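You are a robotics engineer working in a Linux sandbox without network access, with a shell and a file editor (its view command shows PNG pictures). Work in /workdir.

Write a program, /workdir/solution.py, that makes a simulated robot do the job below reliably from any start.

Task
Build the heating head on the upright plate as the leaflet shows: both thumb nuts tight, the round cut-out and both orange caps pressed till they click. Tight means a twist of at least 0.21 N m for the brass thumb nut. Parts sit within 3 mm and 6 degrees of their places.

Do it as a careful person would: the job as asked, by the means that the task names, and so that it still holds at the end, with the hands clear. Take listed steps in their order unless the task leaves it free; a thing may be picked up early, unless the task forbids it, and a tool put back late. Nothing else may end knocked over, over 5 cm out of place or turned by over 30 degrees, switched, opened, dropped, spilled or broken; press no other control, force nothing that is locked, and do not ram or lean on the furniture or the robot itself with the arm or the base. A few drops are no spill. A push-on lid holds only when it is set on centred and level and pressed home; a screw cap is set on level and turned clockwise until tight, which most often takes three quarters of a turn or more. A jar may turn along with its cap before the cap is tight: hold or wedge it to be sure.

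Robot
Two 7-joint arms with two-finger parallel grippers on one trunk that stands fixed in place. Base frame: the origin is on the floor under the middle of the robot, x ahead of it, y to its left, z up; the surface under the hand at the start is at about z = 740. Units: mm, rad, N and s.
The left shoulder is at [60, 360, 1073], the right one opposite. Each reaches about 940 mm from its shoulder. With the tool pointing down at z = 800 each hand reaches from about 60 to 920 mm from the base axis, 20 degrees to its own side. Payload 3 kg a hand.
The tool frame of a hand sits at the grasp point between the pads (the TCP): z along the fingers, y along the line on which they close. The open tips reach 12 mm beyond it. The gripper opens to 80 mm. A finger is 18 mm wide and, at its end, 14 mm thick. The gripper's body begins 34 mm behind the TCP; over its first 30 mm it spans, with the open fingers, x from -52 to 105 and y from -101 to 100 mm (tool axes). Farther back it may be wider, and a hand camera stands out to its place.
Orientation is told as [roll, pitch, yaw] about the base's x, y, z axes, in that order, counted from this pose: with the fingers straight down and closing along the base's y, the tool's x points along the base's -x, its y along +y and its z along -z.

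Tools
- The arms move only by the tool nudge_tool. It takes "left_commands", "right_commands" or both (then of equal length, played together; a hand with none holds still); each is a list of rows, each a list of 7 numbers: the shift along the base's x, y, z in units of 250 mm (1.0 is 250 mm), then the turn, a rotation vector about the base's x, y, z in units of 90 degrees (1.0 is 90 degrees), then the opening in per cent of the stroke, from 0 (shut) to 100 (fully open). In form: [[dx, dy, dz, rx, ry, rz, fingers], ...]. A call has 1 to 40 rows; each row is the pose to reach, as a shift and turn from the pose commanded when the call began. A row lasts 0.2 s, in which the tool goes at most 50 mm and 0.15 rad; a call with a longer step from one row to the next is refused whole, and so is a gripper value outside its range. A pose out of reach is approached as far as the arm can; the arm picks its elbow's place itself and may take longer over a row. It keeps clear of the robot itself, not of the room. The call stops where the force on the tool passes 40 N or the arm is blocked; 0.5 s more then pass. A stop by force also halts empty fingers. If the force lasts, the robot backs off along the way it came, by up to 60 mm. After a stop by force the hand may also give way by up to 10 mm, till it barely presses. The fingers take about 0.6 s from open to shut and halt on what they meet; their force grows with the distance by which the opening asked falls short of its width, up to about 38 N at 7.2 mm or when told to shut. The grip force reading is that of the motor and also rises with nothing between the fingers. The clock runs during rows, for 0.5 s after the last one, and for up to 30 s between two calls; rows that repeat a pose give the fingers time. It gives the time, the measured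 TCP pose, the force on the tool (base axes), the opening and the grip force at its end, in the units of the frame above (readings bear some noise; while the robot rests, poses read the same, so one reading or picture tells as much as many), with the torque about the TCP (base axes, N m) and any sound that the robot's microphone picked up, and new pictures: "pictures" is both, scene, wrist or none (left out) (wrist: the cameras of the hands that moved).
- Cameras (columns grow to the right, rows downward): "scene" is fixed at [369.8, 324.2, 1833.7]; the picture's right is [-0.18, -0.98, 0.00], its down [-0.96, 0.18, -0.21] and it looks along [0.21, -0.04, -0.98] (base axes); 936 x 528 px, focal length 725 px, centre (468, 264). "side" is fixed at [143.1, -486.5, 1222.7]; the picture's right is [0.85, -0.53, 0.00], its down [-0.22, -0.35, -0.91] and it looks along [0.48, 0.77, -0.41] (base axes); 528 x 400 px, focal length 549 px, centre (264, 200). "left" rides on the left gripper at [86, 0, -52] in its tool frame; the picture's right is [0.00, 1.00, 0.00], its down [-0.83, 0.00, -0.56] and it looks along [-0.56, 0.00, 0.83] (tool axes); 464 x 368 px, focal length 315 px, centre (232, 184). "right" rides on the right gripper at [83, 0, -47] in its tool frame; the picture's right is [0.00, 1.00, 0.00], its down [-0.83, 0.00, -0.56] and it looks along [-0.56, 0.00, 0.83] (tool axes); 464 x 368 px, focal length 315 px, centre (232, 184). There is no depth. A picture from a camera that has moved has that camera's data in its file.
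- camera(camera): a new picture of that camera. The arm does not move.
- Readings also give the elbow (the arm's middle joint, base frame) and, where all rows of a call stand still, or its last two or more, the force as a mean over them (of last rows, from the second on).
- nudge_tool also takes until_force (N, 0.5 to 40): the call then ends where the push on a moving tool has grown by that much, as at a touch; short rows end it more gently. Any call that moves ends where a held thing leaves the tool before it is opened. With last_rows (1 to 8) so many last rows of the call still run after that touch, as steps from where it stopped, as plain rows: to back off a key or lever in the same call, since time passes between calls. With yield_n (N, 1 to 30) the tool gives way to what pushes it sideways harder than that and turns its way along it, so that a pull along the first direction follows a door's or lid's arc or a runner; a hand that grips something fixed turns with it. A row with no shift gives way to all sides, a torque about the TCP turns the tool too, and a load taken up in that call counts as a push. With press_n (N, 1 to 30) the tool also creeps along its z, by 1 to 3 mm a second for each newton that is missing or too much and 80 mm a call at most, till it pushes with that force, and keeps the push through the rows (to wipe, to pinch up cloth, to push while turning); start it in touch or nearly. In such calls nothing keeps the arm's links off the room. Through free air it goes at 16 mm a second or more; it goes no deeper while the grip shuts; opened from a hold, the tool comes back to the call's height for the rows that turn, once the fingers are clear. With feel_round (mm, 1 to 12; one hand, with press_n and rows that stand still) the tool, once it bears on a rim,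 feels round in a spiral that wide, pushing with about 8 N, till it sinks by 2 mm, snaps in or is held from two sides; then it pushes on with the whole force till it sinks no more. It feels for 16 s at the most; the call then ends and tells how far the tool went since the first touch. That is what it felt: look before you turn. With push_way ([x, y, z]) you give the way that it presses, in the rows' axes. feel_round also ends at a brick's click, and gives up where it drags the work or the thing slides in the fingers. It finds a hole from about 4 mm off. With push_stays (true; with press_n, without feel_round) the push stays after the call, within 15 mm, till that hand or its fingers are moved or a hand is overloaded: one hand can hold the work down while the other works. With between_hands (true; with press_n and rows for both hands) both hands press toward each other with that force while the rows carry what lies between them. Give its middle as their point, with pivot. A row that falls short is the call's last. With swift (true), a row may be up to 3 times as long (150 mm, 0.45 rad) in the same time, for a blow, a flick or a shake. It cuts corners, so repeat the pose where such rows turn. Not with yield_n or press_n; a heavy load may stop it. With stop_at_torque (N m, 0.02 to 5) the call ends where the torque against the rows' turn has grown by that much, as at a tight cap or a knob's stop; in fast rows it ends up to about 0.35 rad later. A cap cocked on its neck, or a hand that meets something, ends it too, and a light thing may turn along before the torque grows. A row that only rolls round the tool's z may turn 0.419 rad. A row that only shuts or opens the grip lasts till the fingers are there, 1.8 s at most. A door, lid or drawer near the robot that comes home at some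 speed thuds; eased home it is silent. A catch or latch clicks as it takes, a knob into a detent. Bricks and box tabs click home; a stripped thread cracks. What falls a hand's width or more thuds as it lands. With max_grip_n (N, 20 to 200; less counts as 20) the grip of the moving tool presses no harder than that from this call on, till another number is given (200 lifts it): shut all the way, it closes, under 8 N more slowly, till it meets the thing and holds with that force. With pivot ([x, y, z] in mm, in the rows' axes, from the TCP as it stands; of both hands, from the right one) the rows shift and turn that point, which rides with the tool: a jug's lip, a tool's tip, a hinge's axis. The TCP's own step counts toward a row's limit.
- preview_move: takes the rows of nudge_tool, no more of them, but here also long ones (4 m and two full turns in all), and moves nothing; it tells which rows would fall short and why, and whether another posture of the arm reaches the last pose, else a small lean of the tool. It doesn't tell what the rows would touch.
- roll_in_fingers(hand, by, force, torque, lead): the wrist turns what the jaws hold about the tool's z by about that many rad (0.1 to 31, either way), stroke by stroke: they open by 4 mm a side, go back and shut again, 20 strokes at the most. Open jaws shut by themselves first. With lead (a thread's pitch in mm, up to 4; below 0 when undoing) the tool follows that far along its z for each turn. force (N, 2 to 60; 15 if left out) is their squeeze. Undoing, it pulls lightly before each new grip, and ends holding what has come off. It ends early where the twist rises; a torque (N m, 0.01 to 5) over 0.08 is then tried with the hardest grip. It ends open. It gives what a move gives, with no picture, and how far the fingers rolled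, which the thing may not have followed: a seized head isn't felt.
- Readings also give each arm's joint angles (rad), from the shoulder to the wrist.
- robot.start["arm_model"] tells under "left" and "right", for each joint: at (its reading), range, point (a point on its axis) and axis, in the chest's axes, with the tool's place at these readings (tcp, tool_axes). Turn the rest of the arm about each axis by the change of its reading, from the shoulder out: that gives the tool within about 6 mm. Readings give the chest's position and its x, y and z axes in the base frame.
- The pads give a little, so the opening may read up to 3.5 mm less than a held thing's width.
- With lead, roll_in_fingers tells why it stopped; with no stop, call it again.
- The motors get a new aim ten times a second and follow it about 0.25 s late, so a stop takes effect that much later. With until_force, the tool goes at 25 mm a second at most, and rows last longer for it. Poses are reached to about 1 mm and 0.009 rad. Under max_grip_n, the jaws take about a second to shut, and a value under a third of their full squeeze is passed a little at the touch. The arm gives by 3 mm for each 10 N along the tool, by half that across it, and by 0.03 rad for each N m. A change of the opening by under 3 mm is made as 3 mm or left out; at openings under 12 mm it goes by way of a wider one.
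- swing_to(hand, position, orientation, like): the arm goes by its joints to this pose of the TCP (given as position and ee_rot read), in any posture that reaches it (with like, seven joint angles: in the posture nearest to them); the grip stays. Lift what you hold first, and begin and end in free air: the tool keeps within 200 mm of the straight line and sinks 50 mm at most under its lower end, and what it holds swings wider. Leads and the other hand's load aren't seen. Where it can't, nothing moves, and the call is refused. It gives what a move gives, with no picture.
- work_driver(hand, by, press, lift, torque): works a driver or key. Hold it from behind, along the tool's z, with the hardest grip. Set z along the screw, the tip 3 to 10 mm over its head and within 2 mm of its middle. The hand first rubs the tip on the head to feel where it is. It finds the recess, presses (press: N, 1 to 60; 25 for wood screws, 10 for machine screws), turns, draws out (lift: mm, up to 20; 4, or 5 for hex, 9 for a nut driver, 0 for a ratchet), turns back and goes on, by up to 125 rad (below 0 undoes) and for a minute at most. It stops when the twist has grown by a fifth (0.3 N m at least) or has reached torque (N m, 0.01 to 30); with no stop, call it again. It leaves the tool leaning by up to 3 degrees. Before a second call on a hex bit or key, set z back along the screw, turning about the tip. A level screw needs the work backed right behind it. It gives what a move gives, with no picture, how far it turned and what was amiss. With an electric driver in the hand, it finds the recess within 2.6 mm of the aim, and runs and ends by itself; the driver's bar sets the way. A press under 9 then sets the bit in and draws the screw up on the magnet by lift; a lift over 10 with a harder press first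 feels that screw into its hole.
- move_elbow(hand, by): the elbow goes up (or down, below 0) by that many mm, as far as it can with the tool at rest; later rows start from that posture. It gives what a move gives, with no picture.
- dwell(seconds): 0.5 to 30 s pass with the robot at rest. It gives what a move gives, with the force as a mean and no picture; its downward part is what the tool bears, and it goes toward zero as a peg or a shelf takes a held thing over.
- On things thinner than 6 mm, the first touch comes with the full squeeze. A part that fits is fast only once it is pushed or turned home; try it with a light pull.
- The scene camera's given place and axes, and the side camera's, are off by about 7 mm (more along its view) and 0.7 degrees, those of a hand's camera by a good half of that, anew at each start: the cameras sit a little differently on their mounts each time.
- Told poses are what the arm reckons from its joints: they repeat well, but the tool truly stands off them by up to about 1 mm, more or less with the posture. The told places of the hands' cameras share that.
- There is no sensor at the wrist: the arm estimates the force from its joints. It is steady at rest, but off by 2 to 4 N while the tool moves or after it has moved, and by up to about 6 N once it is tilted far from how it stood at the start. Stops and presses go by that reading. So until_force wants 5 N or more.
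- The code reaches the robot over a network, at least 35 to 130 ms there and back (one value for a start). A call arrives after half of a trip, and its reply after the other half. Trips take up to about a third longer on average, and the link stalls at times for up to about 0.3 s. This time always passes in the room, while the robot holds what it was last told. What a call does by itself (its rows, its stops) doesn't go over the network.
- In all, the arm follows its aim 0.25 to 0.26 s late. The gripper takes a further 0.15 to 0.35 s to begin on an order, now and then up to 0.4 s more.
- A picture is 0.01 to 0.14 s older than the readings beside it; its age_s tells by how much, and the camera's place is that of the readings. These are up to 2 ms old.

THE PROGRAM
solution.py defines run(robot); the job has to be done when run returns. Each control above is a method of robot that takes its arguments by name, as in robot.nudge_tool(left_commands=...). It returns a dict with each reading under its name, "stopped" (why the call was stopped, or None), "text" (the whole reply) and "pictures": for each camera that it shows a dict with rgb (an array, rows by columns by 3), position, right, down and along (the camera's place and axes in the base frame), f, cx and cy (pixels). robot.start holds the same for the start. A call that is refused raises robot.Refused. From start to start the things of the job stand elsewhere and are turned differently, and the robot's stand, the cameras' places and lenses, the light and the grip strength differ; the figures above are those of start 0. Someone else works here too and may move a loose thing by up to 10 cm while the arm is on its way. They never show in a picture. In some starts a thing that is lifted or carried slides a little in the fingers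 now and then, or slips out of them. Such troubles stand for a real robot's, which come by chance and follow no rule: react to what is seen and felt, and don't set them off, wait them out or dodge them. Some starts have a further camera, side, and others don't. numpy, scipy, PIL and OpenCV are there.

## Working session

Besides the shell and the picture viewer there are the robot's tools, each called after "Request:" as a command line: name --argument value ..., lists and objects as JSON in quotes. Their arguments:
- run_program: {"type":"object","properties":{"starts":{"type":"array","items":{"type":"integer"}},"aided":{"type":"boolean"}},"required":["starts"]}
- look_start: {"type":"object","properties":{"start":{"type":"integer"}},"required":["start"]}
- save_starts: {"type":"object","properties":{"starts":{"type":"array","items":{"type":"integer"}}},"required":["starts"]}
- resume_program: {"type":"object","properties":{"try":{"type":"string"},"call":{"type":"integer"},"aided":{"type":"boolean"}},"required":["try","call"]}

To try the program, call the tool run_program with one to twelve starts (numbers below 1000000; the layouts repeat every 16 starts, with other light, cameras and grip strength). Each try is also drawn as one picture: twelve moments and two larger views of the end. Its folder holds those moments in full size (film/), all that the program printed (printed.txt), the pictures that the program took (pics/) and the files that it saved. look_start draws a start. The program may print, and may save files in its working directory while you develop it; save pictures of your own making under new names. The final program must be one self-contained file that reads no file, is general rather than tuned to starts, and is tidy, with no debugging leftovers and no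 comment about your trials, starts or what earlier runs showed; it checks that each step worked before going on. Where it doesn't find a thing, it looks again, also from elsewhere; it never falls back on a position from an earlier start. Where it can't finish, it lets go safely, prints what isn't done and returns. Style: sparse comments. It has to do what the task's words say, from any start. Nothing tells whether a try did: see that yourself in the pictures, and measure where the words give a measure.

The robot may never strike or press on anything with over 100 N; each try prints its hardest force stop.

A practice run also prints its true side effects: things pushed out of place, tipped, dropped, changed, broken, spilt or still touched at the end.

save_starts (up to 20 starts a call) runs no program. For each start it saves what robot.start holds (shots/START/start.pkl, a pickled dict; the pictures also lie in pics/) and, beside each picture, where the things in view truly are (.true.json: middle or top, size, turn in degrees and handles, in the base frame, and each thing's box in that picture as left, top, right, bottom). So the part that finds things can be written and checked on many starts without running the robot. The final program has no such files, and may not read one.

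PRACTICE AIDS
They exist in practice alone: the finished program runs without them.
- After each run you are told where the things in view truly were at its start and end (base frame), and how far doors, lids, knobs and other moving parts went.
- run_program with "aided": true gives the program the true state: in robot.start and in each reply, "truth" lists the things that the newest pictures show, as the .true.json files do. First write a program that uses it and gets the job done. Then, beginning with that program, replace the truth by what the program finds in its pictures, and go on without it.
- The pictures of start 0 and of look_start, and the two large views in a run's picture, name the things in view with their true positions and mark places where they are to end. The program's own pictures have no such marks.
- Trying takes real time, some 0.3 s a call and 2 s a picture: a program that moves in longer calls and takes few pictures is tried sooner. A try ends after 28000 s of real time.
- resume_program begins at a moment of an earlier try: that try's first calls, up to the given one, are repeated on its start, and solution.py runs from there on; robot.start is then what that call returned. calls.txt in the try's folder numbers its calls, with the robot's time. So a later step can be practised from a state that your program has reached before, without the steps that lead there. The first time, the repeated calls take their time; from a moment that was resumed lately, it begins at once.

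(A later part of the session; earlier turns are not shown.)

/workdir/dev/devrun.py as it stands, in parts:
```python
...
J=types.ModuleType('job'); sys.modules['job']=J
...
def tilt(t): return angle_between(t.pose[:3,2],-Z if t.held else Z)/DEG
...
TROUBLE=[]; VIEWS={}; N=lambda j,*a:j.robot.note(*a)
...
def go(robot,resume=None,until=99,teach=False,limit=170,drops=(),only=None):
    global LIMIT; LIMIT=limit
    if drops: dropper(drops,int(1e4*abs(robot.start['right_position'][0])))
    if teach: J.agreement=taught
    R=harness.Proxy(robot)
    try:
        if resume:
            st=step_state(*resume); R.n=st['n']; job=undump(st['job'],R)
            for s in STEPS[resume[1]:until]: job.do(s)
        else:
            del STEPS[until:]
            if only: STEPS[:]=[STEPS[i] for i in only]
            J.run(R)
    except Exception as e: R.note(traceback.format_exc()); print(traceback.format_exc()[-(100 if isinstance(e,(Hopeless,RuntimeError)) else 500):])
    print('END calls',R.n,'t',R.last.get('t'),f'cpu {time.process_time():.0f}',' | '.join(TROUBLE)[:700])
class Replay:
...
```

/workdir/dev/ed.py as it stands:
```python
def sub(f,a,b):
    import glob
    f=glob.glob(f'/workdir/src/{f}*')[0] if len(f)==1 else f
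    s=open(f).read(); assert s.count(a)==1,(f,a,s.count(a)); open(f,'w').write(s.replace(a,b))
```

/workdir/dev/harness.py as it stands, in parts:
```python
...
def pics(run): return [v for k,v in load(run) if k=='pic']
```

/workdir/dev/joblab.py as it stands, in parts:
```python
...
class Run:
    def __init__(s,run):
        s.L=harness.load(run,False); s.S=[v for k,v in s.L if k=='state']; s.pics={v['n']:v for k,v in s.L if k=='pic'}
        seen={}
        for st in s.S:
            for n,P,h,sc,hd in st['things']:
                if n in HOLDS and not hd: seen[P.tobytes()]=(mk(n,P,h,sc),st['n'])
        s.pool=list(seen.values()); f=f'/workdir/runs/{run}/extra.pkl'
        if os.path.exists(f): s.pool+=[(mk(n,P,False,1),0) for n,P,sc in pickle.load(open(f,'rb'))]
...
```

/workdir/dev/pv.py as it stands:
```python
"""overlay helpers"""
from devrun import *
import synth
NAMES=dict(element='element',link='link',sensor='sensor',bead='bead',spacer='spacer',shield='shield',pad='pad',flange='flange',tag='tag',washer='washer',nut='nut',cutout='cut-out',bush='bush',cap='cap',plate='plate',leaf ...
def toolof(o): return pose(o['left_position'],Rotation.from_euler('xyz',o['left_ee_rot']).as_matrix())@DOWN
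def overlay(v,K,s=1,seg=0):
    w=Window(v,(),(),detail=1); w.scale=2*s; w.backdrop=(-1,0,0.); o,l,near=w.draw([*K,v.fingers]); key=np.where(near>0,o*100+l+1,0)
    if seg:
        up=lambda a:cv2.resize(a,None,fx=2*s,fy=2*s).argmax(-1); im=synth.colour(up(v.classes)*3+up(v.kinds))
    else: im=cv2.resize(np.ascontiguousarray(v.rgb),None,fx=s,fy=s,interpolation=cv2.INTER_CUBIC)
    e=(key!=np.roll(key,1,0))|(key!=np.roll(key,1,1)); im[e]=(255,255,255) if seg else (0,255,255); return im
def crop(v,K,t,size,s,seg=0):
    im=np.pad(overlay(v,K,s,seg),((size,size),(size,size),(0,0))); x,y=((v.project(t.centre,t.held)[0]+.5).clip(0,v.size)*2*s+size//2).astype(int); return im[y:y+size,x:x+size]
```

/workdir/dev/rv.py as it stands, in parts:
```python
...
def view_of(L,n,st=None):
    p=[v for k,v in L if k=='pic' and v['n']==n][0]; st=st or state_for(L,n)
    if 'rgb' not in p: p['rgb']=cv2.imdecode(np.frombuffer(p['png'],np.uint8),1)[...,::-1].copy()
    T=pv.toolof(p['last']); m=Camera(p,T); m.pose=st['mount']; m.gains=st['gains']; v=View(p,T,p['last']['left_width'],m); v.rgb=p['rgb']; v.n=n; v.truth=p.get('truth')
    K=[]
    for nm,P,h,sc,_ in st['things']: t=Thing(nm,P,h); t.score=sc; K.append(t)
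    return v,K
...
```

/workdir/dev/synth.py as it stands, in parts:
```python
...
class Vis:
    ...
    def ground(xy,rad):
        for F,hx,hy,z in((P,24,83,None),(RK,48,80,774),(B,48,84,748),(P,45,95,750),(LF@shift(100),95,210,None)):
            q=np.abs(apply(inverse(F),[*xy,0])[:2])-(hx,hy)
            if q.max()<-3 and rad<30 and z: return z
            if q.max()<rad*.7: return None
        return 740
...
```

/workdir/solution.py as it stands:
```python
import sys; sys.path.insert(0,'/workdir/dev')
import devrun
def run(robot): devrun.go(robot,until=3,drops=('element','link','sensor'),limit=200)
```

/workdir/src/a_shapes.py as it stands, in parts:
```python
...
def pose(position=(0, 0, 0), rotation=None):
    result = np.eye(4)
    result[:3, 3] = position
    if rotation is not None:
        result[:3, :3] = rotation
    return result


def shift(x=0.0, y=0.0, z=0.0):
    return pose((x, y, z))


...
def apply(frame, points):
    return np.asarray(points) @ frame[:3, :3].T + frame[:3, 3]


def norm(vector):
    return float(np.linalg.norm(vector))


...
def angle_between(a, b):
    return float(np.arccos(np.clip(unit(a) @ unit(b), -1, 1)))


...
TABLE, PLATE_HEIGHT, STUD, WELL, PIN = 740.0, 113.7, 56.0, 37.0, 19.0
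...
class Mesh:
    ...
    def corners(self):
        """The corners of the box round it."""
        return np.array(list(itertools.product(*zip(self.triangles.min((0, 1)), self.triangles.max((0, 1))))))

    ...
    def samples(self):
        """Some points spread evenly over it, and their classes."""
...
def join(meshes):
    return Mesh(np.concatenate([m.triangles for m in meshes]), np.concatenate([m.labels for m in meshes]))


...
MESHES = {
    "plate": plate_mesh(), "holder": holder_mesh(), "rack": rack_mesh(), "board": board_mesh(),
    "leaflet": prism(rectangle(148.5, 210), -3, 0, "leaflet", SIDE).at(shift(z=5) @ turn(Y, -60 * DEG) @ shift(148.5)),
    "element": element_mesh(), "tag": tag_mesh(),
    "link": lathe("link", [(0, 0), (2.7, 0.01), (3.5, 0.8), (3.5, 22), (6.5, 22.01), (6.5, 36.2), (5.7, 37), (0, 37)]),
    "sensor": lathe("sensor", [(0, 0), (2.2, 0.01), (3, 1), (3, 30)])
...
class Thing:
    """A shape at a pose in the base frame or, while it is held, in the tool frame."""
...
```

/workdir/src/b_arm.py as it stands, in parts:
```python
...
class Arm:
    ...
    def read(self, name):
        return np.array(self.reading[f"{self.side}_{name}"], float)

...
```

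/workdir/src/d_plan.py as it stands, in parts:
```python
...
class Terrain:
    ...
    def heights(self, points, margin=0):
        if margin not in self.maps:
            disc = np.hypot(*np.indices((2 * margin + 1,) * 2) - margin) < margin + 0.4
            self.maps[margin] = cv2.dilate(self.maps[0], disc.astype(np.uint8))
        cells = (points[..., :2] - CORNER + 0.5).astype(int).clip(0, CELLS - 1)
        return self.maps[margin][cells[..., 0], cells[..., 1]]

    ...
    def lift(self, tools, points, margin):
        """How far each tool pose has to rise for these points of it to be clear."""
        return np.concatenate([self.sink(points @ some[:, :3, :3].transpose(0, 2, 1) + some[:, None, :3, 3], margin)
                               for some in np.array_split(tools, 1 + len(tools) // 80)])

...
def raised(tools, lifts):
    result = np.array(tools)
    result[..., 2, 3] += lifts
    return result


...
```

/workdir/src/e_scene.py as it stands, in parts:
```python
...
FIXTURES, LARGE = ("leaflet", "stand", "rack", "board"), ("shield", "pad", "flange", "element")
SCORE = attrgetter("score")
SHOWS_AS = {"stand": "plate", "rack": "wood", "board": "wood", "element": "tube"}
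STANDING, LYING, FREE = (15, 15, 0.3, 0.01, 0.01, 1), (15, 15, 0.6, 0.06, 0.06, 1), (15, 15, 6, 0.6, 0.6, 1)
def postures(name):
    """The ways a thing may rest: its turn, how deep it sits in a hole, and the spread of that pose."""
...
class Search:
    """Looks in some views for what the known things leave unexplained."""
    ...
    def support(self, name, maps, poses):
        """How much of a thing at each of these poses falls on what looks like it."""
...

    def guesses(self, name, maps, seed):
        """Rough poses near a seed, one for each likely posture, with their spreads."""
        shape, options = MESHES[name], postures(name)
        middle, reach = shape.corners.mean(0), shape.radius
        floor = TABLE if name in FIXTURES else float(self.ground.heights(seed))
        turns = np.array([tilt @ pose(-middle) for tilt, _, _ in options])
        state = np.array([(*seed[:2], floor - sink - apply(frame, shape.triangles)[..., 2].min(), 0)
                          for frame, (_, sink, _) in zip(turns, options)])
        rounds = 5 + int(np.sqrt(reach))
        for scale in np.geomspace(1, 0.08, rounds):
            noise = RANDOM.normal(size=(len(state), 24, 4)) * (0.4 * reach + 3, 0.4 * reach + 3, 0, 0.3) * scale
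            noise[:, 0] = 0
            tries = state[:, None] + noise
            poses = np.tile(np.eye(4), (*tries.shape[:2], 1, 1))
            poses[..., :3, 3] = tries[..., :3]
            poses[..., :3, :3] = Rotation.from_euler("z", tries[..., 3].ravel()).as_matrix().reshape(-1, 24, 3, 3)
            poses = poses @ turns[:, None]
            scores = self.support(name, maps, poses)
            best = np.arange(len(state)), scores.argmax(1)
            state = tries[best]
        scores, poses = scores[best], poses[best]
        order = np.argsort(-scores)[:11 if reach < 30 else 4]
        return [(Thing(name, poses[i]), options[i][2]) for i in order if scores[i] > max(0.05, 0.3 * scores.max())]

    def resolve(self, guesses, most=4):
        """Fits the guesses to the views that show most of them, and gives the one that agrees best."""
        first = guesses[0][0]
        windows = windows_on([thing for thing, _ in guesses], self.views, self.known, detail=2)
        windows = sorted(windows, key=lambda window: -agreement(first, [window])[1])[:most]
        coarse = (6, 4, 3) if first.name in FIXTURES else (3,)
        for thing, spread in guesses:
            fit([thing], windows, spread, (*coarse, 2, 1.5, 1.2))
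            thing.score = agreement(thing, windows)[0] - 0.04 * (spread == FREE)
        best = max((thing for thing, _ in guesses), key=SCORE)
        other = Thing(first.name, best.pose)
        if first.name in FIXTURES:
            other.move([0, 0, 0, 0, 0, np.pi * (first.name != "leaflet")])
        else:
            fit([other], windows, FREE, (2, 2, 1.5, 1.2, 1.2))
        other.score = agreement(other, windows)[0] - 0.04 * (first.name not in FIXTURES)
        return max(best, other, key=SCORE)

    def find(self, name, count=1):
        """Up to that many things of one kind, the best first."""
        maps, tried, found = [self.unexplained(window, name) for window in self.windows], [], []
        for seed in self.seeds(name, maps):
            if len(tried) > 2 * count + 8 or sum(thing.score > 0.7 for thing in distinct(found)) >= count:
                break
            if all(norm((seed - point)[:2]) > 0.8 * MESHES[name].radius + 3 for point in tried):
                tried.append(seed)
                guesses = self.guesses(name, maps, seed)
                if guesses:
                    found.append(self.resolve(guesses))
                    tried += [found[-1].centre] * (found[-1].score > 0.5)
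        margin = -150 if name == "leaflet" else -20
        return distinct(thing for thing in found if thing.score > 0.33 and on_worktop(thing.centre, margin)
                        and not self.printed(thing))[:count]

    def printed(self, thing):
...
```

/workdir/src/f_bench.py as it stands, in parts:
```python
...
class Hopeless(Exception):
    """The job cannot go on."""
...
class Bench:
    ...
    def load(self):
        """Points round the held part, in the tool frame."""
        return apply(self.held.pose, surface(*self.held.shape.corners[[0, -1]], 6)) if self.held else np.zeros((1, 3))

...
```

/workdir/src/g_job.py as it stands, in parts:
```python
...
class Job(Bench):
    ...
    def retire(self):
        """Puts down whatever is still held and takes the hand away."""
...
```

```bash
cd /workdir/src; cat d_plan.py
```

```text
# ---------------------------------------------------------------- free space

RANDOM = np.random.default_rng(0)
CORNER, CELLS = np.array([150, -400]), np.array([950, 1500])
WORKTOP = np.array([(290, -200), (900, 950)])
PITCH_RANGE, SWIVELS, WALL = (-31 * DEG, 46 * DEG), (0.0, -0.45, 0.45, -0.9, 0.9), 1025.0


def on_worktop(points, margin):
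    return ((points[..., :2] > WORKTOP[0] + margin) & (points[..., :2] < WORKTOP[1] - margin)).all(-1)


def surface(low, high, spacing):
    """Points over the faces of a box."""
    ticks = [np.linspace(a, b, int(np.ceil((b - a) / spacing)) + 1) for a, b in zip(low, high)]
    grid = np.stack(np.meshgrid(*ticks), -1).reshape(-1, 3)
    return grid[((grid == low) | (grid == high)).any(1)]


def finger_points(width, slack):
    """What the fingers sweep as they shut on a thing of that width, from `slack` further out."""
    inner, outer = width / 2, width / 2 + slack
    one = [surface((-9, inner, -6), (9, outer + 14, TIP), 3)]
    one += [surface((-10.5, inner + 0.3 * back, -back), (10.5, outer + min(26, 11 + 0.6 * back), -back), 4)
            for back in range(10, 36, 4)]
    return np.vstack([np.vstack(one), np.vstack(one) * (1, -1, 1)])


BODY = np.vstack([surface((-18, -101, -50), (18, 101, -34), 7), surface((-24, -101, -92), (24, 101, -56), 9),
                  surface((-53, -19, -80), (-24, 19, -42), 8), surface((24, -9, -72), (88, 9, -54), 8),
                  apply(pose((86, 0, -52)) @ turn(Y, -34 * DEG), surface((-12, -13, -23), (12, 13, 2), 7))])
WRIST = np.vstack([loop(circle(radius, 36), -back) for back, radius in ((96, 34), (106, 45), (125, 45), (150, 47),
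                                                                         (175, 50), (205, 54))])
BOWL = np.array([(np.cos(2.4 * i) * np.sin(a), np.sin(2.4 * i) * np.sin(a), -np.cos(a))
                 for i, a in enumerate(np.arccos(np.linspace(1, 0, 45)))])


def link_points(kinematics, joints):
    """The underside of the links above the hand, as a chain of balls."""
    tools, axes, points = kinematics.forward(joints)
    along, forearm, hinge, wrist = tools[:, :3, 2], axes[:, 4], axes[:, 5], points[:, 5]
    neck = tools[:, :3, 3] - 207 * along
    balls = [((neck + wrist) / 2, 50), (wrist + 10 * hinge, 51), (wrist - 35 * hinge, 53), (wrist - 80 * hinge, 53),
             (wrist - 75 * hinge + 60 * forearm, 48)]
    balls += [(wrist + back * forearm - 35 * hinge, 68) for back in (130, 190, 250)]
    return np.hstack([centre[:, None] + radius * BOWL for centre, radius in balls])


class Terrain:
    """The height of all that stands about. A hand that is clear of it is also clear further up."""

    def __init__(self, things, clutter=TABLE):
        points = np.vstack([np.zeros((0, 3, 3)), *[thing.mesh.triangles for thing in things]])
        depth = 1e4 / (points[..., 2:] - 600)
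        _, near = rasterize(np.dstack([(points[..., 1::-1] - CORNER[::-1]) * depth, depth]), 1, (0, 0), CELLS[::-1])
        clutter = np.broadcast_to(np.float32(clutter), CELLS // 5).repeat(5, 0).repeat(5, 1)
        self.maps = {0: np.maximum(np.float32(600 + 1e4 * near), clutter)}

    def heights(self, points, margin=0):
        if margin not in self.maps:
            disc = np.hypot(*np.indices((2 * margin + 1,) * 2) - margin) < margin + 0.4
            self.maps[margin] = cv2.dilate(self.maps[0], disc.astype(np.uint8))
        cells = (points[..., :2] - CORNER + 0.5).astype(int).clip(0, CELLS - 1)
        return self.maps[margin][cells[..., 0], cells[..., 1]]

    def sink(self, points, margin):
        return (self.heights(points, margin) - points[..., 2]).max(-1)

    def lift(self, tools, points, margin):
        """How far each tool pose has to rise for these points of it to be clear."""
        return np.concatenate([self.sink(points @ some[:, :3, :3].transpose(0, 2, 1) + some[:, None, :3, 3], margin)
                               for some in np.array_split(tools, 1 + len(tools) // 80)])

    def hand_lift(self, tools, width, slack, margin, headroom=1.0):
        return np.maximum(self.lift(tools, finger_points(width, slack), margin) + headroom,
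                          self.lift(tools, np.vstack([BODY, WRIST]), margin + 3) + margin + 1)

    def arm_lift(self, kinematics, joints, margin):
        return self.sink(link_points(kinematics, joints), margin) + 0.6 * margin


def raised(tools, lifts):
    result = np.array(tools)
    result[..., 2, 3] += lifts
    return result


def past_wall(tools, kinematics, joints):
    """How far the hand or the links reach beyond the line that they must keep from the side wall."""
    hand = tools[:, 1, :3] @ BODY.T + tools[:, 1, 3:]
    return np.maximum(hand.max(1), link_points(kinematics, joints)[..., 1].max(1)) - WALL


def strain(tools, terrain, kinematics, swivel):
    """What tool poses cost by bringing the arm near its limits or its links near things."""
    joints, room = kinematics.solve(tools, swivel)
    beyond = past_wall(tools, kinematics, joints)
    costs = (10 * (0.35 - room).clip(0) + (0.25 * terrain.arm_lift(kinematics, joints, 28)).clip(0, 4)
             + 0.05 * (beyond + 40).clip(0) + 2 * np.abs(swivel))
    return np.where((room < 0.08) | (terrain.arm_lift(kinematics, joints, 14) > 0) | (beyond > 0), np.inf, costs)


def least_strain(tools, terrain, kinematics, enough):
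    """The same with the best swivel for each pose; none is tried where it cannot get the cost under `enough`."""
    costs = strain(tools, terrain, kinematics, 0.0)
    hard = np.flatnonzero((costs > 1) & (enough > 1))
    hard = hard[kinematics.solve(tools[hard])[1] > 0.03] if len(hard) else hard
    if len(hard):
        others = strain(tools[hard].repeat(4, 0), terrain, kinematics, np.tile(SWIVELS[1:], len(hard)))
        costs[hard] = np.minimum(costs[hard], others.reshape(-1, 4).min(1))
    return costs


def first_fit(tools, costs, terrain, kinematics, limit=np.inf):
    """The least cost under the limit, the arm's strain included, and the number of the tool pose that has it."""
    best, order = (limit, None), np.argsort(costs)[:np.isfinite(costs).sum()]
    for first in range(0, min(len(order), 1500), 60):
        batch = order[first:first + 60]
        if costs[batch[0]] >= best[0]:
            break
        total = costs[batch] + least_strain(tools[batch], terrain, kinematics, best[0] - costs[batch])
        if total.min() < best[0]:
            best = total.min(), batch[total.argmin()]
    return best


def tool_grid(yaws, pitches, rolls=(0,), *extras, jitter=0):
    """Tool poses at the origin for all combinations of these angles in degrees, and those combinations."""
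    yaw, pitch, roll, *extras = (a.ravel() for a in np.meshgrid(yaws, pitches, rolls, *extras))
    angles = ([yaw, roll, pitch] + RANDOM.uniform(-jitter, jitter, (3, len(yaw)))) * DEG
    tools = np.tile(np.eye(4), (len(yaw), 1, 1))
    tools[:, :3, :3] = Rotation.from_euler("ZXY", angles.T).as_matrix() @ DOWN[:3, :3]
    return tools, angles[0], angles[2], angles[1], *extras


def plan_view(target, distance, terrain, lowest, kinematics, mount, start, earlier):
    """A tool pose that shows a point from about that far, and from another side than the earlier eyes did."""
    tools, _, _, _, far = tool_grid(np.arange(0, 360, 20), (-10, 5, 20, 35), (0,), (1, 1.25, 1.55, 1.9, 2.4))
    back = tools[:, :3, :3] @ mount[:3, :3] @ unit((0, 0.1, -1))
    tools[:, :3, 3] = target + back * distance * far[:, None] - tools[:, :3, :3] @ mount[:3, 3]
    sight = target + back[:, None] * np.arange(12, distance, 5)[:, None]
    turned = np.arccos(((tools[:, :3, :3] * start[:3, :3]).sum((1, 2)) / 2 - 0.5).clip(-1, 1))
    costs = 4 * (far - 1) + 0.4 * turned + 2 * (0.85 - back[:, 2]).clip(0)
    costs += 3.0 * (terrain.sink(sight, 0) > 0) + 3.0 * (terrain.sink(sight, 9) > 0)
    for eye in earlier:
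        costs += 5 * np.exp((back @ unit(eye - target) - 1) / 0.1)
    costs[(terrain.hand_lift(tools, 40, 20, 9, 12) > 0) | (tools[:, 2, 3] < lowest + TIP)] = np.inf
    _, index = first_fit(tools, costs, terrain, kinematics)
    return None if index is None else tools[index]


def plan_route(start, joints, end, terrain, lowest, kinematics, opening, load):
    """Waypoints that rise and cross over to a pose; they turn the wrist the way it can go."""
    path = kinematics.forward(np.linspace(joints, kinematics.solve(end)[0][0], 25))[0]
    path[:, :3, 3] += np.linspace(start[:3, 3] - path[0, :3, 3], end[:3, 3] - path[-1, :3, 3], len(path))
    postures = kinematics.solve(path, joints[2])[0]
    path[:, 1, 3] -= past_wall(path, kinematics, postures).clip(0)
    path[0], path[-1] = start, end
    steps = np.array([gap(a, b) for a, b in zip(path, path[1:])]).sum(0)
    margin = 3 if gap(start, raised(end, start[2, 3] - end[2, 3]))[0] < 10 and steps[1] < 0.1 else 12
    dense = np.array([blend(a, b, share) for a, b in zip(path, path[1:]) for share in (0, 0.33, 0.67)])
    points = np.vstack([finger_points(opening, 0)[::3], BODY, WRIST, load])
    lifts = np.maximum(terrain.lift(dense, points, margin) + margin,
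                       terrain.arm_lift(kinematics, postures, 14 if margin == 3 else 45).repeat(3)[:-3])
    if margin > 3:
        lifts = np.maximum(lifts, lowest - (dense[:, 2, :3] @ points.T + dense[:, 2, 3:]).min(1))
    count = int(np.clip(max(steps[0] / 36, steps[1] / 0.12) + 2, 2, len(path)))
    chosen = np.linspace(0, len(dense) - 1, count).round().astype(int)
    heights = ndimage.maximum_filter1d(dense[:, 2, 3] + lifts, 2 * chosen[1] + 5)[chosen]
    heights[[0, -1]] = np.maximum(heights[[0, -1]], (start[2, 3], end[2, 3]))
    heights = np.minimum(np.maximum.accumulate(heights), np.maximum.accumulate(heights[::-1])[::-1])
    return [raised(tool, height - tool[2, 3]) for tool, height in zip([*dense[chosen[:-1]], end], heights)]


# ---------------------------------------------------------------- grasps

@dataclass
class Hold:
    """How a part is held: all in its own frame."""
    width: float
    zone: tuple
    tips: float
    across: np.ndarray = None
    centre: tuple = (0, 0)
    slides: tuple = (0, -3, 3, -6, 6)
    lean: float = 11 * DEG
    headroom: float = 1.0


LONG = {"across": X, "slides": (0, -10, 10, -22, 22, -35, 35, -46, 46, -56, 56)}
HOLDS = {
    "element": Hold(42, (66, 118), 102, Y, slides=(0,), lean=42 * DEG),
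    "link": Hold(13, (22, 36.5), 28, lean=21 * DEG), "sensor": Hold(13, (30, 42), 32, lean=21 * DEG),
    "bead": Hold(15, (0.7, 12.3), 3), "spacer": Hold(16, (0.7, 17.3), 6),
    "shield": Hold(53, (0, 12), 1.5, **LONG), "pad": Hold(44, (0, 10), 1.5, **LONG),
    "flange": Hold(50, (0, 10), 1.5, **LONG),
    "tag": Hold(15.5, (1, 9), 1.5, Y, (-28.5, 0), (0, -3, 3, 6, 9, 12, 14)),
    "washer": Hold(16, (0, 1.8), -1, slides=(0, -3, 3), headroom=-0.5),
    "nut": Hold(28, (5.7, 14.3), 7, lean=5 * DEG), "cutout": Hold(16, (0.8, 16), 8),
    "bush": Hold(15, (8, 18.3), 9.5), "cap": Hold(13, (0, 14), 3),
}
STUBBY = ("bead", "spacer", "nut", "cutout", "bush", "cap")
CLEARANCES = ((5.0, 3, 0.0), (3.5, 2, 1.0), (2.0, 1, 3.0))
TOPPLES, TWO_STAGES = 20 * DEG, 11.0


@dataclass
class Grasp:
    """A firm grasp squares the part up in the jaws; any other only serves to move it."""
    tool: np.ndarray
    opening: float
    cost: float
    firm: bool = True


def overhang(tools):
    """How far the pads reach below the TCP."""
    return 9 * np.abs(tools[..., 2, 0]) - TIP * tools[..., 2, 2]


def righting_pitch(name, in_hand):
    """The hand's pitch at which a part that is held like this stands upright."""
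    axis = in_hand[..., :3, 2]
    if name in EITHER_WAY_UP:
        axis = axis * np.where(axis[..., 2:] > 0, -1, 1)
    return np.arctan2(axis[..., 0], -axis[..., 2])


def grasp_candidates(thing, firm, jitter):
    """Tool poses round a part, the line that each one grips, and what it costs by its awkwardness alone."""
    hold, axis = HOLDS[thing.name], thing.pose[:3, 2]
    across = np.cross(Z, axis) if hold.across is None else thing.pose[:3, :3] @ hold.across
    any_skew = not firm and thing.name in STUBBY
    yaws = heading(across) / DEG + (np.arange(0, 360, 10) if any_skew or hold.across is None and abs(axis[2]) > 0.98
                                    else np.add.outer((-90, 90), (0, -8, 8)).ravel())
    rolls = (0, -7, 7, -14, 14) if firm else (0, -12, 12, -22, 22)
    tools, yaw, pitch, roll, slide = tool_grid(yaws, range(-30, 51, 10), rolls, hold.slides, jitter=jitter)
    closing = tools[:, :3, 1]
    skew = np.arcsin(np.abs(closing @ axis).clip(0, 1)) if hold.across is None else np.arccos(
        np.abs(closing @ across).clip(0, 1))
    low, high = hold.zone
    line = apply(thing.pose, [(*hold.centre, z) for z in np.linspace(max(low, high - 18), high, 15)])
    way = np.column_stack([np.cos(yaw), np.sin(yaw), 0 * yaw]) if hold.across is None else np.cross(axis, across)
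    sideways = way * slide[:, None]
    tips = apply(thing.pose, (*hold.centre, hold.tips))[2] if axis[2] > 0.9 else line[:, 2].min() - 5
    tools[:, :3, 3] = line.mean(0) + sideways - (TIP - 2 if thing.name == "washer" else 3) * tools[:, :3, 2]
    tools[:, 2, 3] = tips + overhang(tools)
    lines = line + sideways[:, None] * (hold.across is not None)
    costs = 1.5 * np.abs(pitch) + 3 * np.abs(roll) + np.abs(slide) * (0.06 if hold.across is X else 0.25)
    costs += 14 * skew if firm else TWO_STAGES + 1 + 5 * np.minimum(skew, np.pi / 2 - skew)
    costs += 3 * (np.abs(slide) > 25) + 8 * (not firm and axis[2] < -0.5 and thing.name not in EITHER_WAY_UP)
    keep = skew < (np.inf if any_skew else (16 if firm else 40) * DEG)
    return tools[keep], lines[keep], costs[keep]


def regrasp_costs(thing, tools):
    """What it costs that a part cannot go straight to its place from these grasps."""
    hold = HOLDS[thing.name]
    in_hand = inverse(tools) @ thing.pose
    pitch = righting_pitch(thing.name, in_hand)
    rest = pitch.clip(*PITCH_RANGE)
    up = np.column_stack([np.sin(rest), 0 * rest, -np.cos(rest)])
    foot = in_hand[:, :3, :3] @ (*hold.centre, 0) + in_hand[:, :3, 3]
    fall = (foot * up).sum(1) + 9 * np.abs(up[:, 0]) - TIP * up[:, 2] + 1
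    fall, tilt = fall.clip(0) * (thing.name not in EITHER_WAY_UP), np.abs(pitch - rest)
    stays_over = (np.abs(pitch) > 100 * DEG) * 3 * tilt
    costs = np.where(tilt < TOPPLES, 3 + 12 * tilt + 0.6 * fall, TWO_STAGES + stays_over * (thing.pose[2, 2] < -0.5))
    return (np.abs(pitch) > hold.lean) * costs


def plan_grasp(thing, terrain, kinematics, limit=np.inf, jitters=(0, 5, 5)):
    """The best way to take a part from a terrain that leaves it out; None if none costs less than the limit.

    While only awkward ways are known, more are tried at angles that are off the grid by so many degrees.
    """
    hold, best = HOLDS[thing.name], None
    length, headroom = min(hold.zone[1] - hold.zone[0], 18), hold.headroom
    for jitter, firm in itertools.product(jitters, (True, False)):
        if jitter and limit < (7 if thing.pose[2, 2] > 0.9 else 13):
            break
        tools, lines, costs = grasp_candidates(thing, firm, jitter)
        width = hold.width if firm else np.hypot(hold.width, np.ptp(thing.shape.corners[:, 2]) * (thing.name in STUBBY))
        for tool in thing.shunned:
            costs += 3 * (np.abs(tools[:, :3, 1] @ tool[:3, 1]) > 0.93) + (tools[:, :3, 0] @ tool[:3, 0] > 0.98)
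        batches = np.array_split(np.argsort(costs), 1 + len(costs) // 300)
        for batch, (slack, margin, penalty) in itertools.product(batches, CLEARANCES):
            if not len(batch) or costs[batch[0]] + penalty >= limit:
                continue
            sparse = np.vstack([finger_points(width, slack)[::5], BODY[::11]])
            lifts = terrain.lift(tools[batch], sparse, margin) + headroom
            near = batch[lifts < (16 if thing.pose[2, 2] < 0.9 else hold.zone[1] - hold.tips)]
            if not len(near):
                continue
            poses = raised(tools[near], terrain.hand_lift(tools[near], width, slack, margin, headroom).clip(0))
            local = (lines[near] - poses[:, None, :3, 3]) @ poses[:, :3, :3]
            depth = (TIP + 1 - headroom - hold.width / 2 * np.abs(poses[:, 2:3, 1])
                     + 2 * np.abs(poses[:, :2, 1] @ thing.pose[:2, 2:3]))
            share = ((np.abs(local[..., 0]) < 8) & (local[..., 2] > -6) & (local[..., 2] < depth)).mean(1)
            total = costs[near] + penalty + firm * regrasp_costs(thing, poses)
            total += 5 * (1 - share * length / min(0.85 * length, 9)).clip(0)
            total[share * length < min(0.7 * length, 3.5)] = np.inf
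            limit, index = first_fit(poses, total, terrain, kinematics, limit)
            if index is not None:
                best = Grasp(poses[index], min(width + 2 * slack, FULL_OPENING), limit, firm)
    return best


def squared_up(name, in_hand):
    """Where the shutting jaws bring a part that stood like this between them."""
    hold = HOLDS[name]
    middle = apply(in_hand, (*hold.centre, np.mean(hold.zone)))
    way = in_hand[:3, :3] @ (Z if hold.across is None else hold.across)
    aligned = unit(way * (1, 0, 1)) if hold.across is None else Y * np.sign(way[1])
    swing = spin(unit(np.cross(way, aligned)) * angle_between(way, aligned))
    return pose(middle * (1, 0, 1), swing) @ pose(-middle) @ in_hand


def plan_release(part, goals, terrain, kinematics, most, costs=0.0):
    """The best tool pose that brings a held part to one of these poses, or at most `most` above it."""
    tools, width, best, limit = np.asarray(goals) @ inverse(part.pose), part.gripped, None, np.inf
    for slack, margin, penalty in ((5.0, 4, 0.0), (4.0, 2, 0.5), (2.5, 1, 1.5)):
        lifts = terrain.hand_lift(tools, width, slack, margin, 0.3)
        total, lifts = np.where(lifts <= most, costs + penalty + 0.15 * lifts.clip(0), np.inf), lifts.clip(0)
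        limit, index = first_fit(raised(tools, lifts), total, terrain, kinematics, limit)
        if index is not None:
            best = Grasp(raised(tools[index], lifts[index]), width + 2 * slack, limit)
    return best


def open_spots(terrain, near, radius, shoulder):
    """Bare places on the table that the hand gets at from all sides, and what each costs."""
    heights = terrain.maps[0][::5, ::5]
    places = np.moveaxis(np.indices(heights.shape), 0, -1) * 5.0 + CORNER
    room = [5 * ndimage.distance_transform_edt(heights < TABLE + above) for above in (2, 25, 60)]
    costs = (0.15 * (radius + 35 - room[0]).clip(0) + 0.03 * (100 - room[1]).clip(0) + 0.03 * (160 - room[2]).clip(0)
             + 0.02 * (np.abs(np.linalg.norm(places - shoulder[:2], axis=-1) - 470) - 70).clip(0)
             + 0.003 * np.linalg.norm(places - near[:2], axis=-1))
    costs[(room[0] < radius + 8) | ~on_worktop(places, 90)] = np.inf
    for _ in range(4):
        best = np.unravel_index(costs.argmin(), costs.shape)
        yield places[best], costs[best]
        costs[np.linalg.norm(places - places[best], axis=-1) < 50] = np.inf


def plan_set_down(part, tool, terrain, kinematics):
    """How to put a held part on a bare place: upright if the hand can tilt that far, else turned by a quarter."""
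    pitch, upright = np.arcsin(tool[2, 0]), righting_pitch(part.name, part.pose)
    nearest = np.clip(upright, *np.multiply(PITCH_RANGE, 1.8 if HOLDS[part.name].across is X else 1))
    if part.firm and (abs(upright - nearest) < TOPPLES or abs(wrap(upright - pitch)) > 120 * DEG):
        pitch = nearest
    else:
        tool = pose(tool[:3, 3]) @ turn(Z, np.pi / 2) @ pose(rotation=tool[:3, :3])
    goals, costs = [], []
    for spot, cost in open_spots(terrain, tool[:3, 3], part.shape.radius, kinematics.points[0]):
        for yaw in np.arange(0, 360, 15) * DEG:
            goal = Thing(part.name, tool_pose((0, 0, 0), yaw, pitch) @ part.pose)
            goals.append(shift(*spot - goal.centre[:2], TABLE - goal.mesh.triangles[..., 2].min()) @ goal.pose)
            costs.append(cost + 0.3 * gap(tool, tool_pose(tool[:3, 3], yaw, pitch))[1])
    return plan_release(part, goals, terrain, kinematics, 25, np.array(costs))


def free_slides(part, terrain):
    """Shifts by which a part can slide without meeting anything, the shortest first."""
    points = part.mesh.triangles.reshape(-1, 3)
    for distance, angle in itertools.product((25, 60, 100, 150, 200), np.arange(0, 360, 15) * DEG):
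        path = np.outer(np.linspace(0, distance, 2 + distance // 6), (np.cos(angle), np.sin(angle), 0))
        if (terrain.heights(points[::3] + path[1:, None], 4 * (distance > 25)).max() < points[:, 2].min() + 2
                and on_worktop(part.centre + path[-1], 30)):
            yield path[-1]


def plan_drag(part, terrain, kinematics):
    """Tool poses along which the shut fingers can slide a part to where it can be grasped, or None."""
    offsets = (0, -55, 55) if HOLDS[part.name].across is X else (0,)
    tools, _, pitch, roll, offset = tool_grid(np.arange(0, 360, 15), np.arange(-28, 50, 7), (0, -10, 10), offsets)
    spots = part.centre + np.outer(offset, part.pose[:3, 1])
    tools[:, :3, 3] = spots - TIP * tools[:, :3, 2]
    tools[:, 2, 3] = Terrain([part]).heights(spots, 8) + overhang(tools)
    costs = np.where(terrain.hand_lift(tools, 0, 0, 2, 0) > 0, np.inf, 3 * np.abs(pitch) + 5 * np.abs(roll))
    chosen = np.argsort(costs)[:300].repeat(len(SWIVELS))
    swivels = np.resize(SWIVELS, len(chosen))
    totals = costs[chosen] + strain(tools[chosen], terrain, kinematics, swivels)
    chosen, swivels = (array[np.argsort(totals)[:50]] for array in (chosen, swivels))
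    best, limit = None, 30 if np.isfinite(totals).any() else 0
    for slide in free_slides(part, terrain):
        moved = Thing(part.name, pose(slide) @ part.pose)
        grasp = plan_grasp(moved, terrain, kinematics, min(limit - totals.min() - 0.01 * norm(slide), 16), (0,))
        if not grasp:
            continue
        paths = np.array([pose(step) @ tools[chosen] for step in np.linspace(0, slide, 2 + int(norm(slide) / 25))])
        worst = np.max([np.where(terrain.hand_lift(poses, 0, 0, 2, 0) > 0, np.inf,
                                 strain(poses, terrain, kinematics, swivels)) for poses in paths], 0)
        pushing = 0.02 * (2 * np.abs(offset) - offset * (unit(slide) @ part.pose[:3, 1]))
        total = (costs + pushing)[chosen] + worst + 0.01 * norm(slide) + grasp.cost
        if total.min() < limit:
            best, limit = paths[:, total.argmin()], total.min() - 1
    return best
```

```bash
cd /workdir/dev; grep -n "samples" -A8 ../src/a_shapes.py | head -30; python3 - <<'E'
from ed import sub
s=open('/workdir/src/e_scene.py').read()
a=s.index("    def guesses(self"); b=s.index("    def resolve(self")
new='''    def guesses(self, name, maps, seed, lean=0.0):
        """Rough poses near a seed, one for each likely posture, with their spreads; they may lean by about `lean`."""
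        shape, options = MESHES[name], postures(name)
        middle, reach = shape.corners.mean(0), shape.radius
        floor = TABLE if name in FIXTURES else float(self.ground.heights(seed))
        poses = np.array([shift(*seed[:2], floor - sink - apply(tilt, shape.triangles - middle)[..., 2].min())
                          @ tilt @ pose(-middle) for tilt, sink, _ in options])
        spread = (0.4 * reach + 3, 0.4 * reach + 3, 0, lean, lean, 0.3)
        for scale in np.geomspace(1, 0.08, (5 + int(np.sqrt(reach))) * (2 if lean else 1)):
            twists, tries = RANDOM.normal(size=(len(poses), 24, 6)) * spread * scale, poses[:, None].repeat(24, 1)
            twists[:, 0] = 0
            turned = Rotation.from_rotvec(twists[..., 3:].reshape(-1, 3)).as_matrix().reshape(-1, 24, 3, 3)
            tries[..., :3, :3] = turned @ tries[..., :3, :3]
            tries[..., :3, 3] += twists[..., :3] + (poses[:, None] - tries)[..., :3, :3] @ middle
            if lean:
                tries = raised(tries, self.ground.lift(tries.reshape(-1, 4, 4), shape.samples[0], 0).reshape(-1, 24))
            scores = self.support(name, maps, tries)
            scores, poses = scores.max(1), tries[np.arange(len(poses)), scores.argmax(1)]
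        order = np.argsort(-scores)[:11 if reach < 30 and not lean else 4]
        return [(Thing(name, poses[i]), FREE if lean else options[i][2])
                for i in order if scores[i] > max(0.05, 0.3 * scores.max())]

'''
open('/workdir/src/e_scene.py','w').write(s[:a]+new+s[b:])
sub('e','''                tried.append(seed)
                guesses = self.guesses(name, maps, seed)
                if guesses:
                    found.append(self.resolve(guesses))
                    tried += [found[-1].centre] * (found[-1].score > 0.5)
''','''                tried.append(seed)
                for lean in (0, 0.3) if name in LENGTHY else (0,):
                    guesses = self.guesses(name, maps, seed, lean)
                    if guesses:
                        found.append(self.resolve(guesses))
                        tried += [found[-1].centre] * (found[-1].score > 0.5)
                        if found[-1].score > 0.7:
                            break
''')
sub('e','SCORE = attrgetter("score")','LENGTHY, SCORE = (*LARGE, "link", "sensor"), attrgetter("score")')
E
cat /tmp/syn.log
```

```text
106:    def samples(self):
107-        """Some points spread evenly over it, and their classes."""
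108-        points = (np.array([(6, 1, 1), (1, 6, 1), (1, 1, 6)]) / 8 @ self.triangles).reshape(-1, 3)
109-        chosen, distances = [0], np.full(len(points), np.inf)
110-        while len(chosen) < 50:
111-            distances = np.minimum(distances, np.linalg.norm(points - points[chosen[-1]], axis=1))
112-            chosen.append(distances.argmax())
113-        return points[chosen], self.labels[np.array(chosen) // 3] // 3
114-
```

```bash
cd /workdir/dev; cat > findtest.py <<'E'
"""findtest.py CHEAT RUN..: finds the dropped element in single views and pairs"""
from devrun import *
import rv,pv
C=CLASSES.index
def short(x): return [k for k,v in pv.NAMES.items() if x['name'].endswith(v)][0]
for run in sys.argv[2:]:
    L=harness.load(run,False); pics={v['n']:v for k,v in L if k=='pic'}; name,P,_=pickle.load(open(f'/workdir/runs/{run}/extra.pkl','rb'))[0]; T=Thing(name,P); c=T.centre
    ns=[n for n,p in pics.items() if any(short(x)==name and norm(c-x['centre'])<2.5 for x in p.get('truth') or [])]
    def show(n):
        p=pics[n]; l=(c-p['position'])@np.transpose([p['right'],p['down'],p['along']]); return max(abs(l[0]/l[2])/.6,abs(l[1]/l[2])/.45)<1 and l[2]>0
    ns=[n for n in ns if show(n)][:6]; V=[]
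    for n in ns:
        v,K=rv.view_of(L,n)
        if int(sys.argv[1]):
            Q=v.classes.astype(int); t=Q[...,[C('flange'),C('clutter'),C('tube')]].sum(-1); Q[...,[C('flange'),C('clutter')]]=0; Q[...,C('tube')]=t
            t=Q[...,[C('cutout'),C('spacer'),C('washer'),C('rod')]].sum(-1); Q[...,[C('cutout'),C('spacer'),C('washer')]]=0; Q[...,C('rod')]=t*.6; v.classes=Q.clip(0,255).astype('u1')
        V.append(v)
    K=[t for t in K if t.name not in HOLDS or t.score>.7 and t.name!=name and norm(t.centre-c)>40]; out=[]; t0=time.process_time()
    for vs in [V[i:i+1] for i in range(0,len(V),2)]+[V[i:i+2] for i in range(0,len(V)-1,2)]:
        f=Search(vs,K).find(name); out.append(f'{f[0].score:.2f}/{norm(f[0].centre-c):.0f}/{angle_between(f[0].pose[:3,2],P[:3,2])/DEG:.0f}' if f else '-')
    print(run,f't{tilt(T):.0f}',out,f'{time.process_time()-t0:.1f}s')
E
sed -i 's/thing.score > 0.33 and/thing.score > 0.2 and/' ../src/e_scene.py; python3 findtest.py 1 $(ls ../runs | grep '^035_start'); sed -i 's/thing.score > 0.2 and/thing.score > 0.33 and/' ../src/e_scene.py
```

```text
035_start144 t67 ['0.29/23/8', '0.39/65/68', '-', '0.28/1/0', '0.35/45/66', '0.41/72/65'] 2.5s
035_start145 t89 ['0.41/1/2', '0.31/6/2', '0.34/1/1', '0.37/1/1', '0.35/1/1', '0.33/1/0'] 3.6s
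035_start147 t90 ['0.38/1/1', '0.41/47/105', '0.34/379/178', '0.40/1/0', '0.38/209/157', '0.30/1/1'] 6.2s
035_start149 t86 ['0.24/40/82', '0.24/6/3', '0.31/7/2', '0.32/5/4', '0.27/282/80', '0.31/6/3'] 2.3s
035_start152 t87 ['0.31/2/3', '0.36/2/0', '0.33/3/0', '0.40/2/2', '0.38/1/1', '0.36/2/1'] 5.0s
035_start155 t89 ['0.35/2/7', '0.48/1/2', '0.48/1/2', '0.37/1/1', '0.44/1/1', '0.40/1/0'] 4.4s
035_start158 t104 ['0.48/28/3', '0.30/48/159', '0.41/8/3', '0.38/2/0', '0.36/1/2', '0.45/1/1'] 3.7s
```

```bash
cd /workdir/dev; python3 - <<'E'
from ed import sub
sub('devrun.py',"            J.run(R)\n","""            if drops:
                f=Job.do
                def do(j,step):
                    try: f(j,step)
                    except (Hopeless,RuntimeError) as e:
                        j.robot.limit=j.robot.n+60; N(j,'FAILED',step.name,str(e)[:80]); TROUBLE.append(f'FAILED {step.name}')
                        if step.name in('spacer','shield','pad','flange'): raise Hopeless('x')
                        j.retire()
                Job.do=do
            J.run(R)
""")
sub('devrun.py',"' | '.join(TROUBLE)[:700]","' | '.join(t for t in TROUBLE if not(drops and 'slipped' in t))[:500]")
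E
grep -n "limit" harness.py; ./mk "only=[1,2,5,6,7,8,9,10,11],drops=('link','sensor','spacer','shield','pad','flange','tag','washer'),limit=150,teach=True"; cat ../solution.py; grep -h "slipped" ../runs/03[1-4]*/calls.log | awk '{print $6}' | sort | uniq -c; ls ../data/syn_22* | wc -l
nohup sh -c 'while pgrep -f "synth.py gen" >/dev/null; do sleep 5; done; python3 net.py "out=\"n6.pkl\",minutes=45,lr=.002,start=\"n5a.pkl\",realp=.5"' > n6.log 2>&1 &
```

```text
5:        s._r=robot; s.limit=1e9; s.truth=None; s.start=robot.start; s.Refused=robot.Refused; s.n=0; s.echo=echo; s.f=open('calls.log','w'); s.pk=open('log.pk','wb'); s.last=robot.start; s.t0=time.time()
16:            if s.n>s.limit: raise RuntimeError('too many calls in this step')
import sys; sys.path.insert(0,'/workdir/dev')
import devrun
def run(robot): devrun.go(robot,only=[1,2,5,6,7,8,9,10,11],drops=('link','sensor','spacer','shield','pad','flange','tag','washer'),limit=150,teach=True)
     11 slipped
6
```

```bash
cd /workdir/dev; pkill -f "while pgrep"; cat > /tmp/train.sh <<'E'
while kill -0 10241 2>/dev/null; do sleep 5; done
cd /workdir/dev; python3 net.py "out='n6.pkl',minutes=50,lr=.002,start='n5a.pkl',realp=.5"
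E
nohup sh /tmp/train.sh > n6.log 2>&1 &
grep -h "slipped" ../runs/03[1-4]*/calls.log | awk '{print $7}' | sort | uniq -c;  grep -h "slipped" ../runs/03[1-4]*/calls.log | head -12
```

```text
     11 out
# SETBACK screw the nut slipped out of the fingers
# SETBACK move the flange slipped out of the fingers
# SETBACK move the washer slipped out of the fingers
# SETBACK move the washer slipped out of the fingers
# SETBACK move the shield slipped out of the fingers
# SETBACK move the shield slipped out of the fingers
# SETBACK move the nut slipped out of the fingers
# SETBACK move the cutout slipped out of the fingers
# SETBACK move the spacer slipped out of the fingers
# SETBACK move the spacer slipped out of the fingers
# SETBACK move the washer slipped out of the fingers
```

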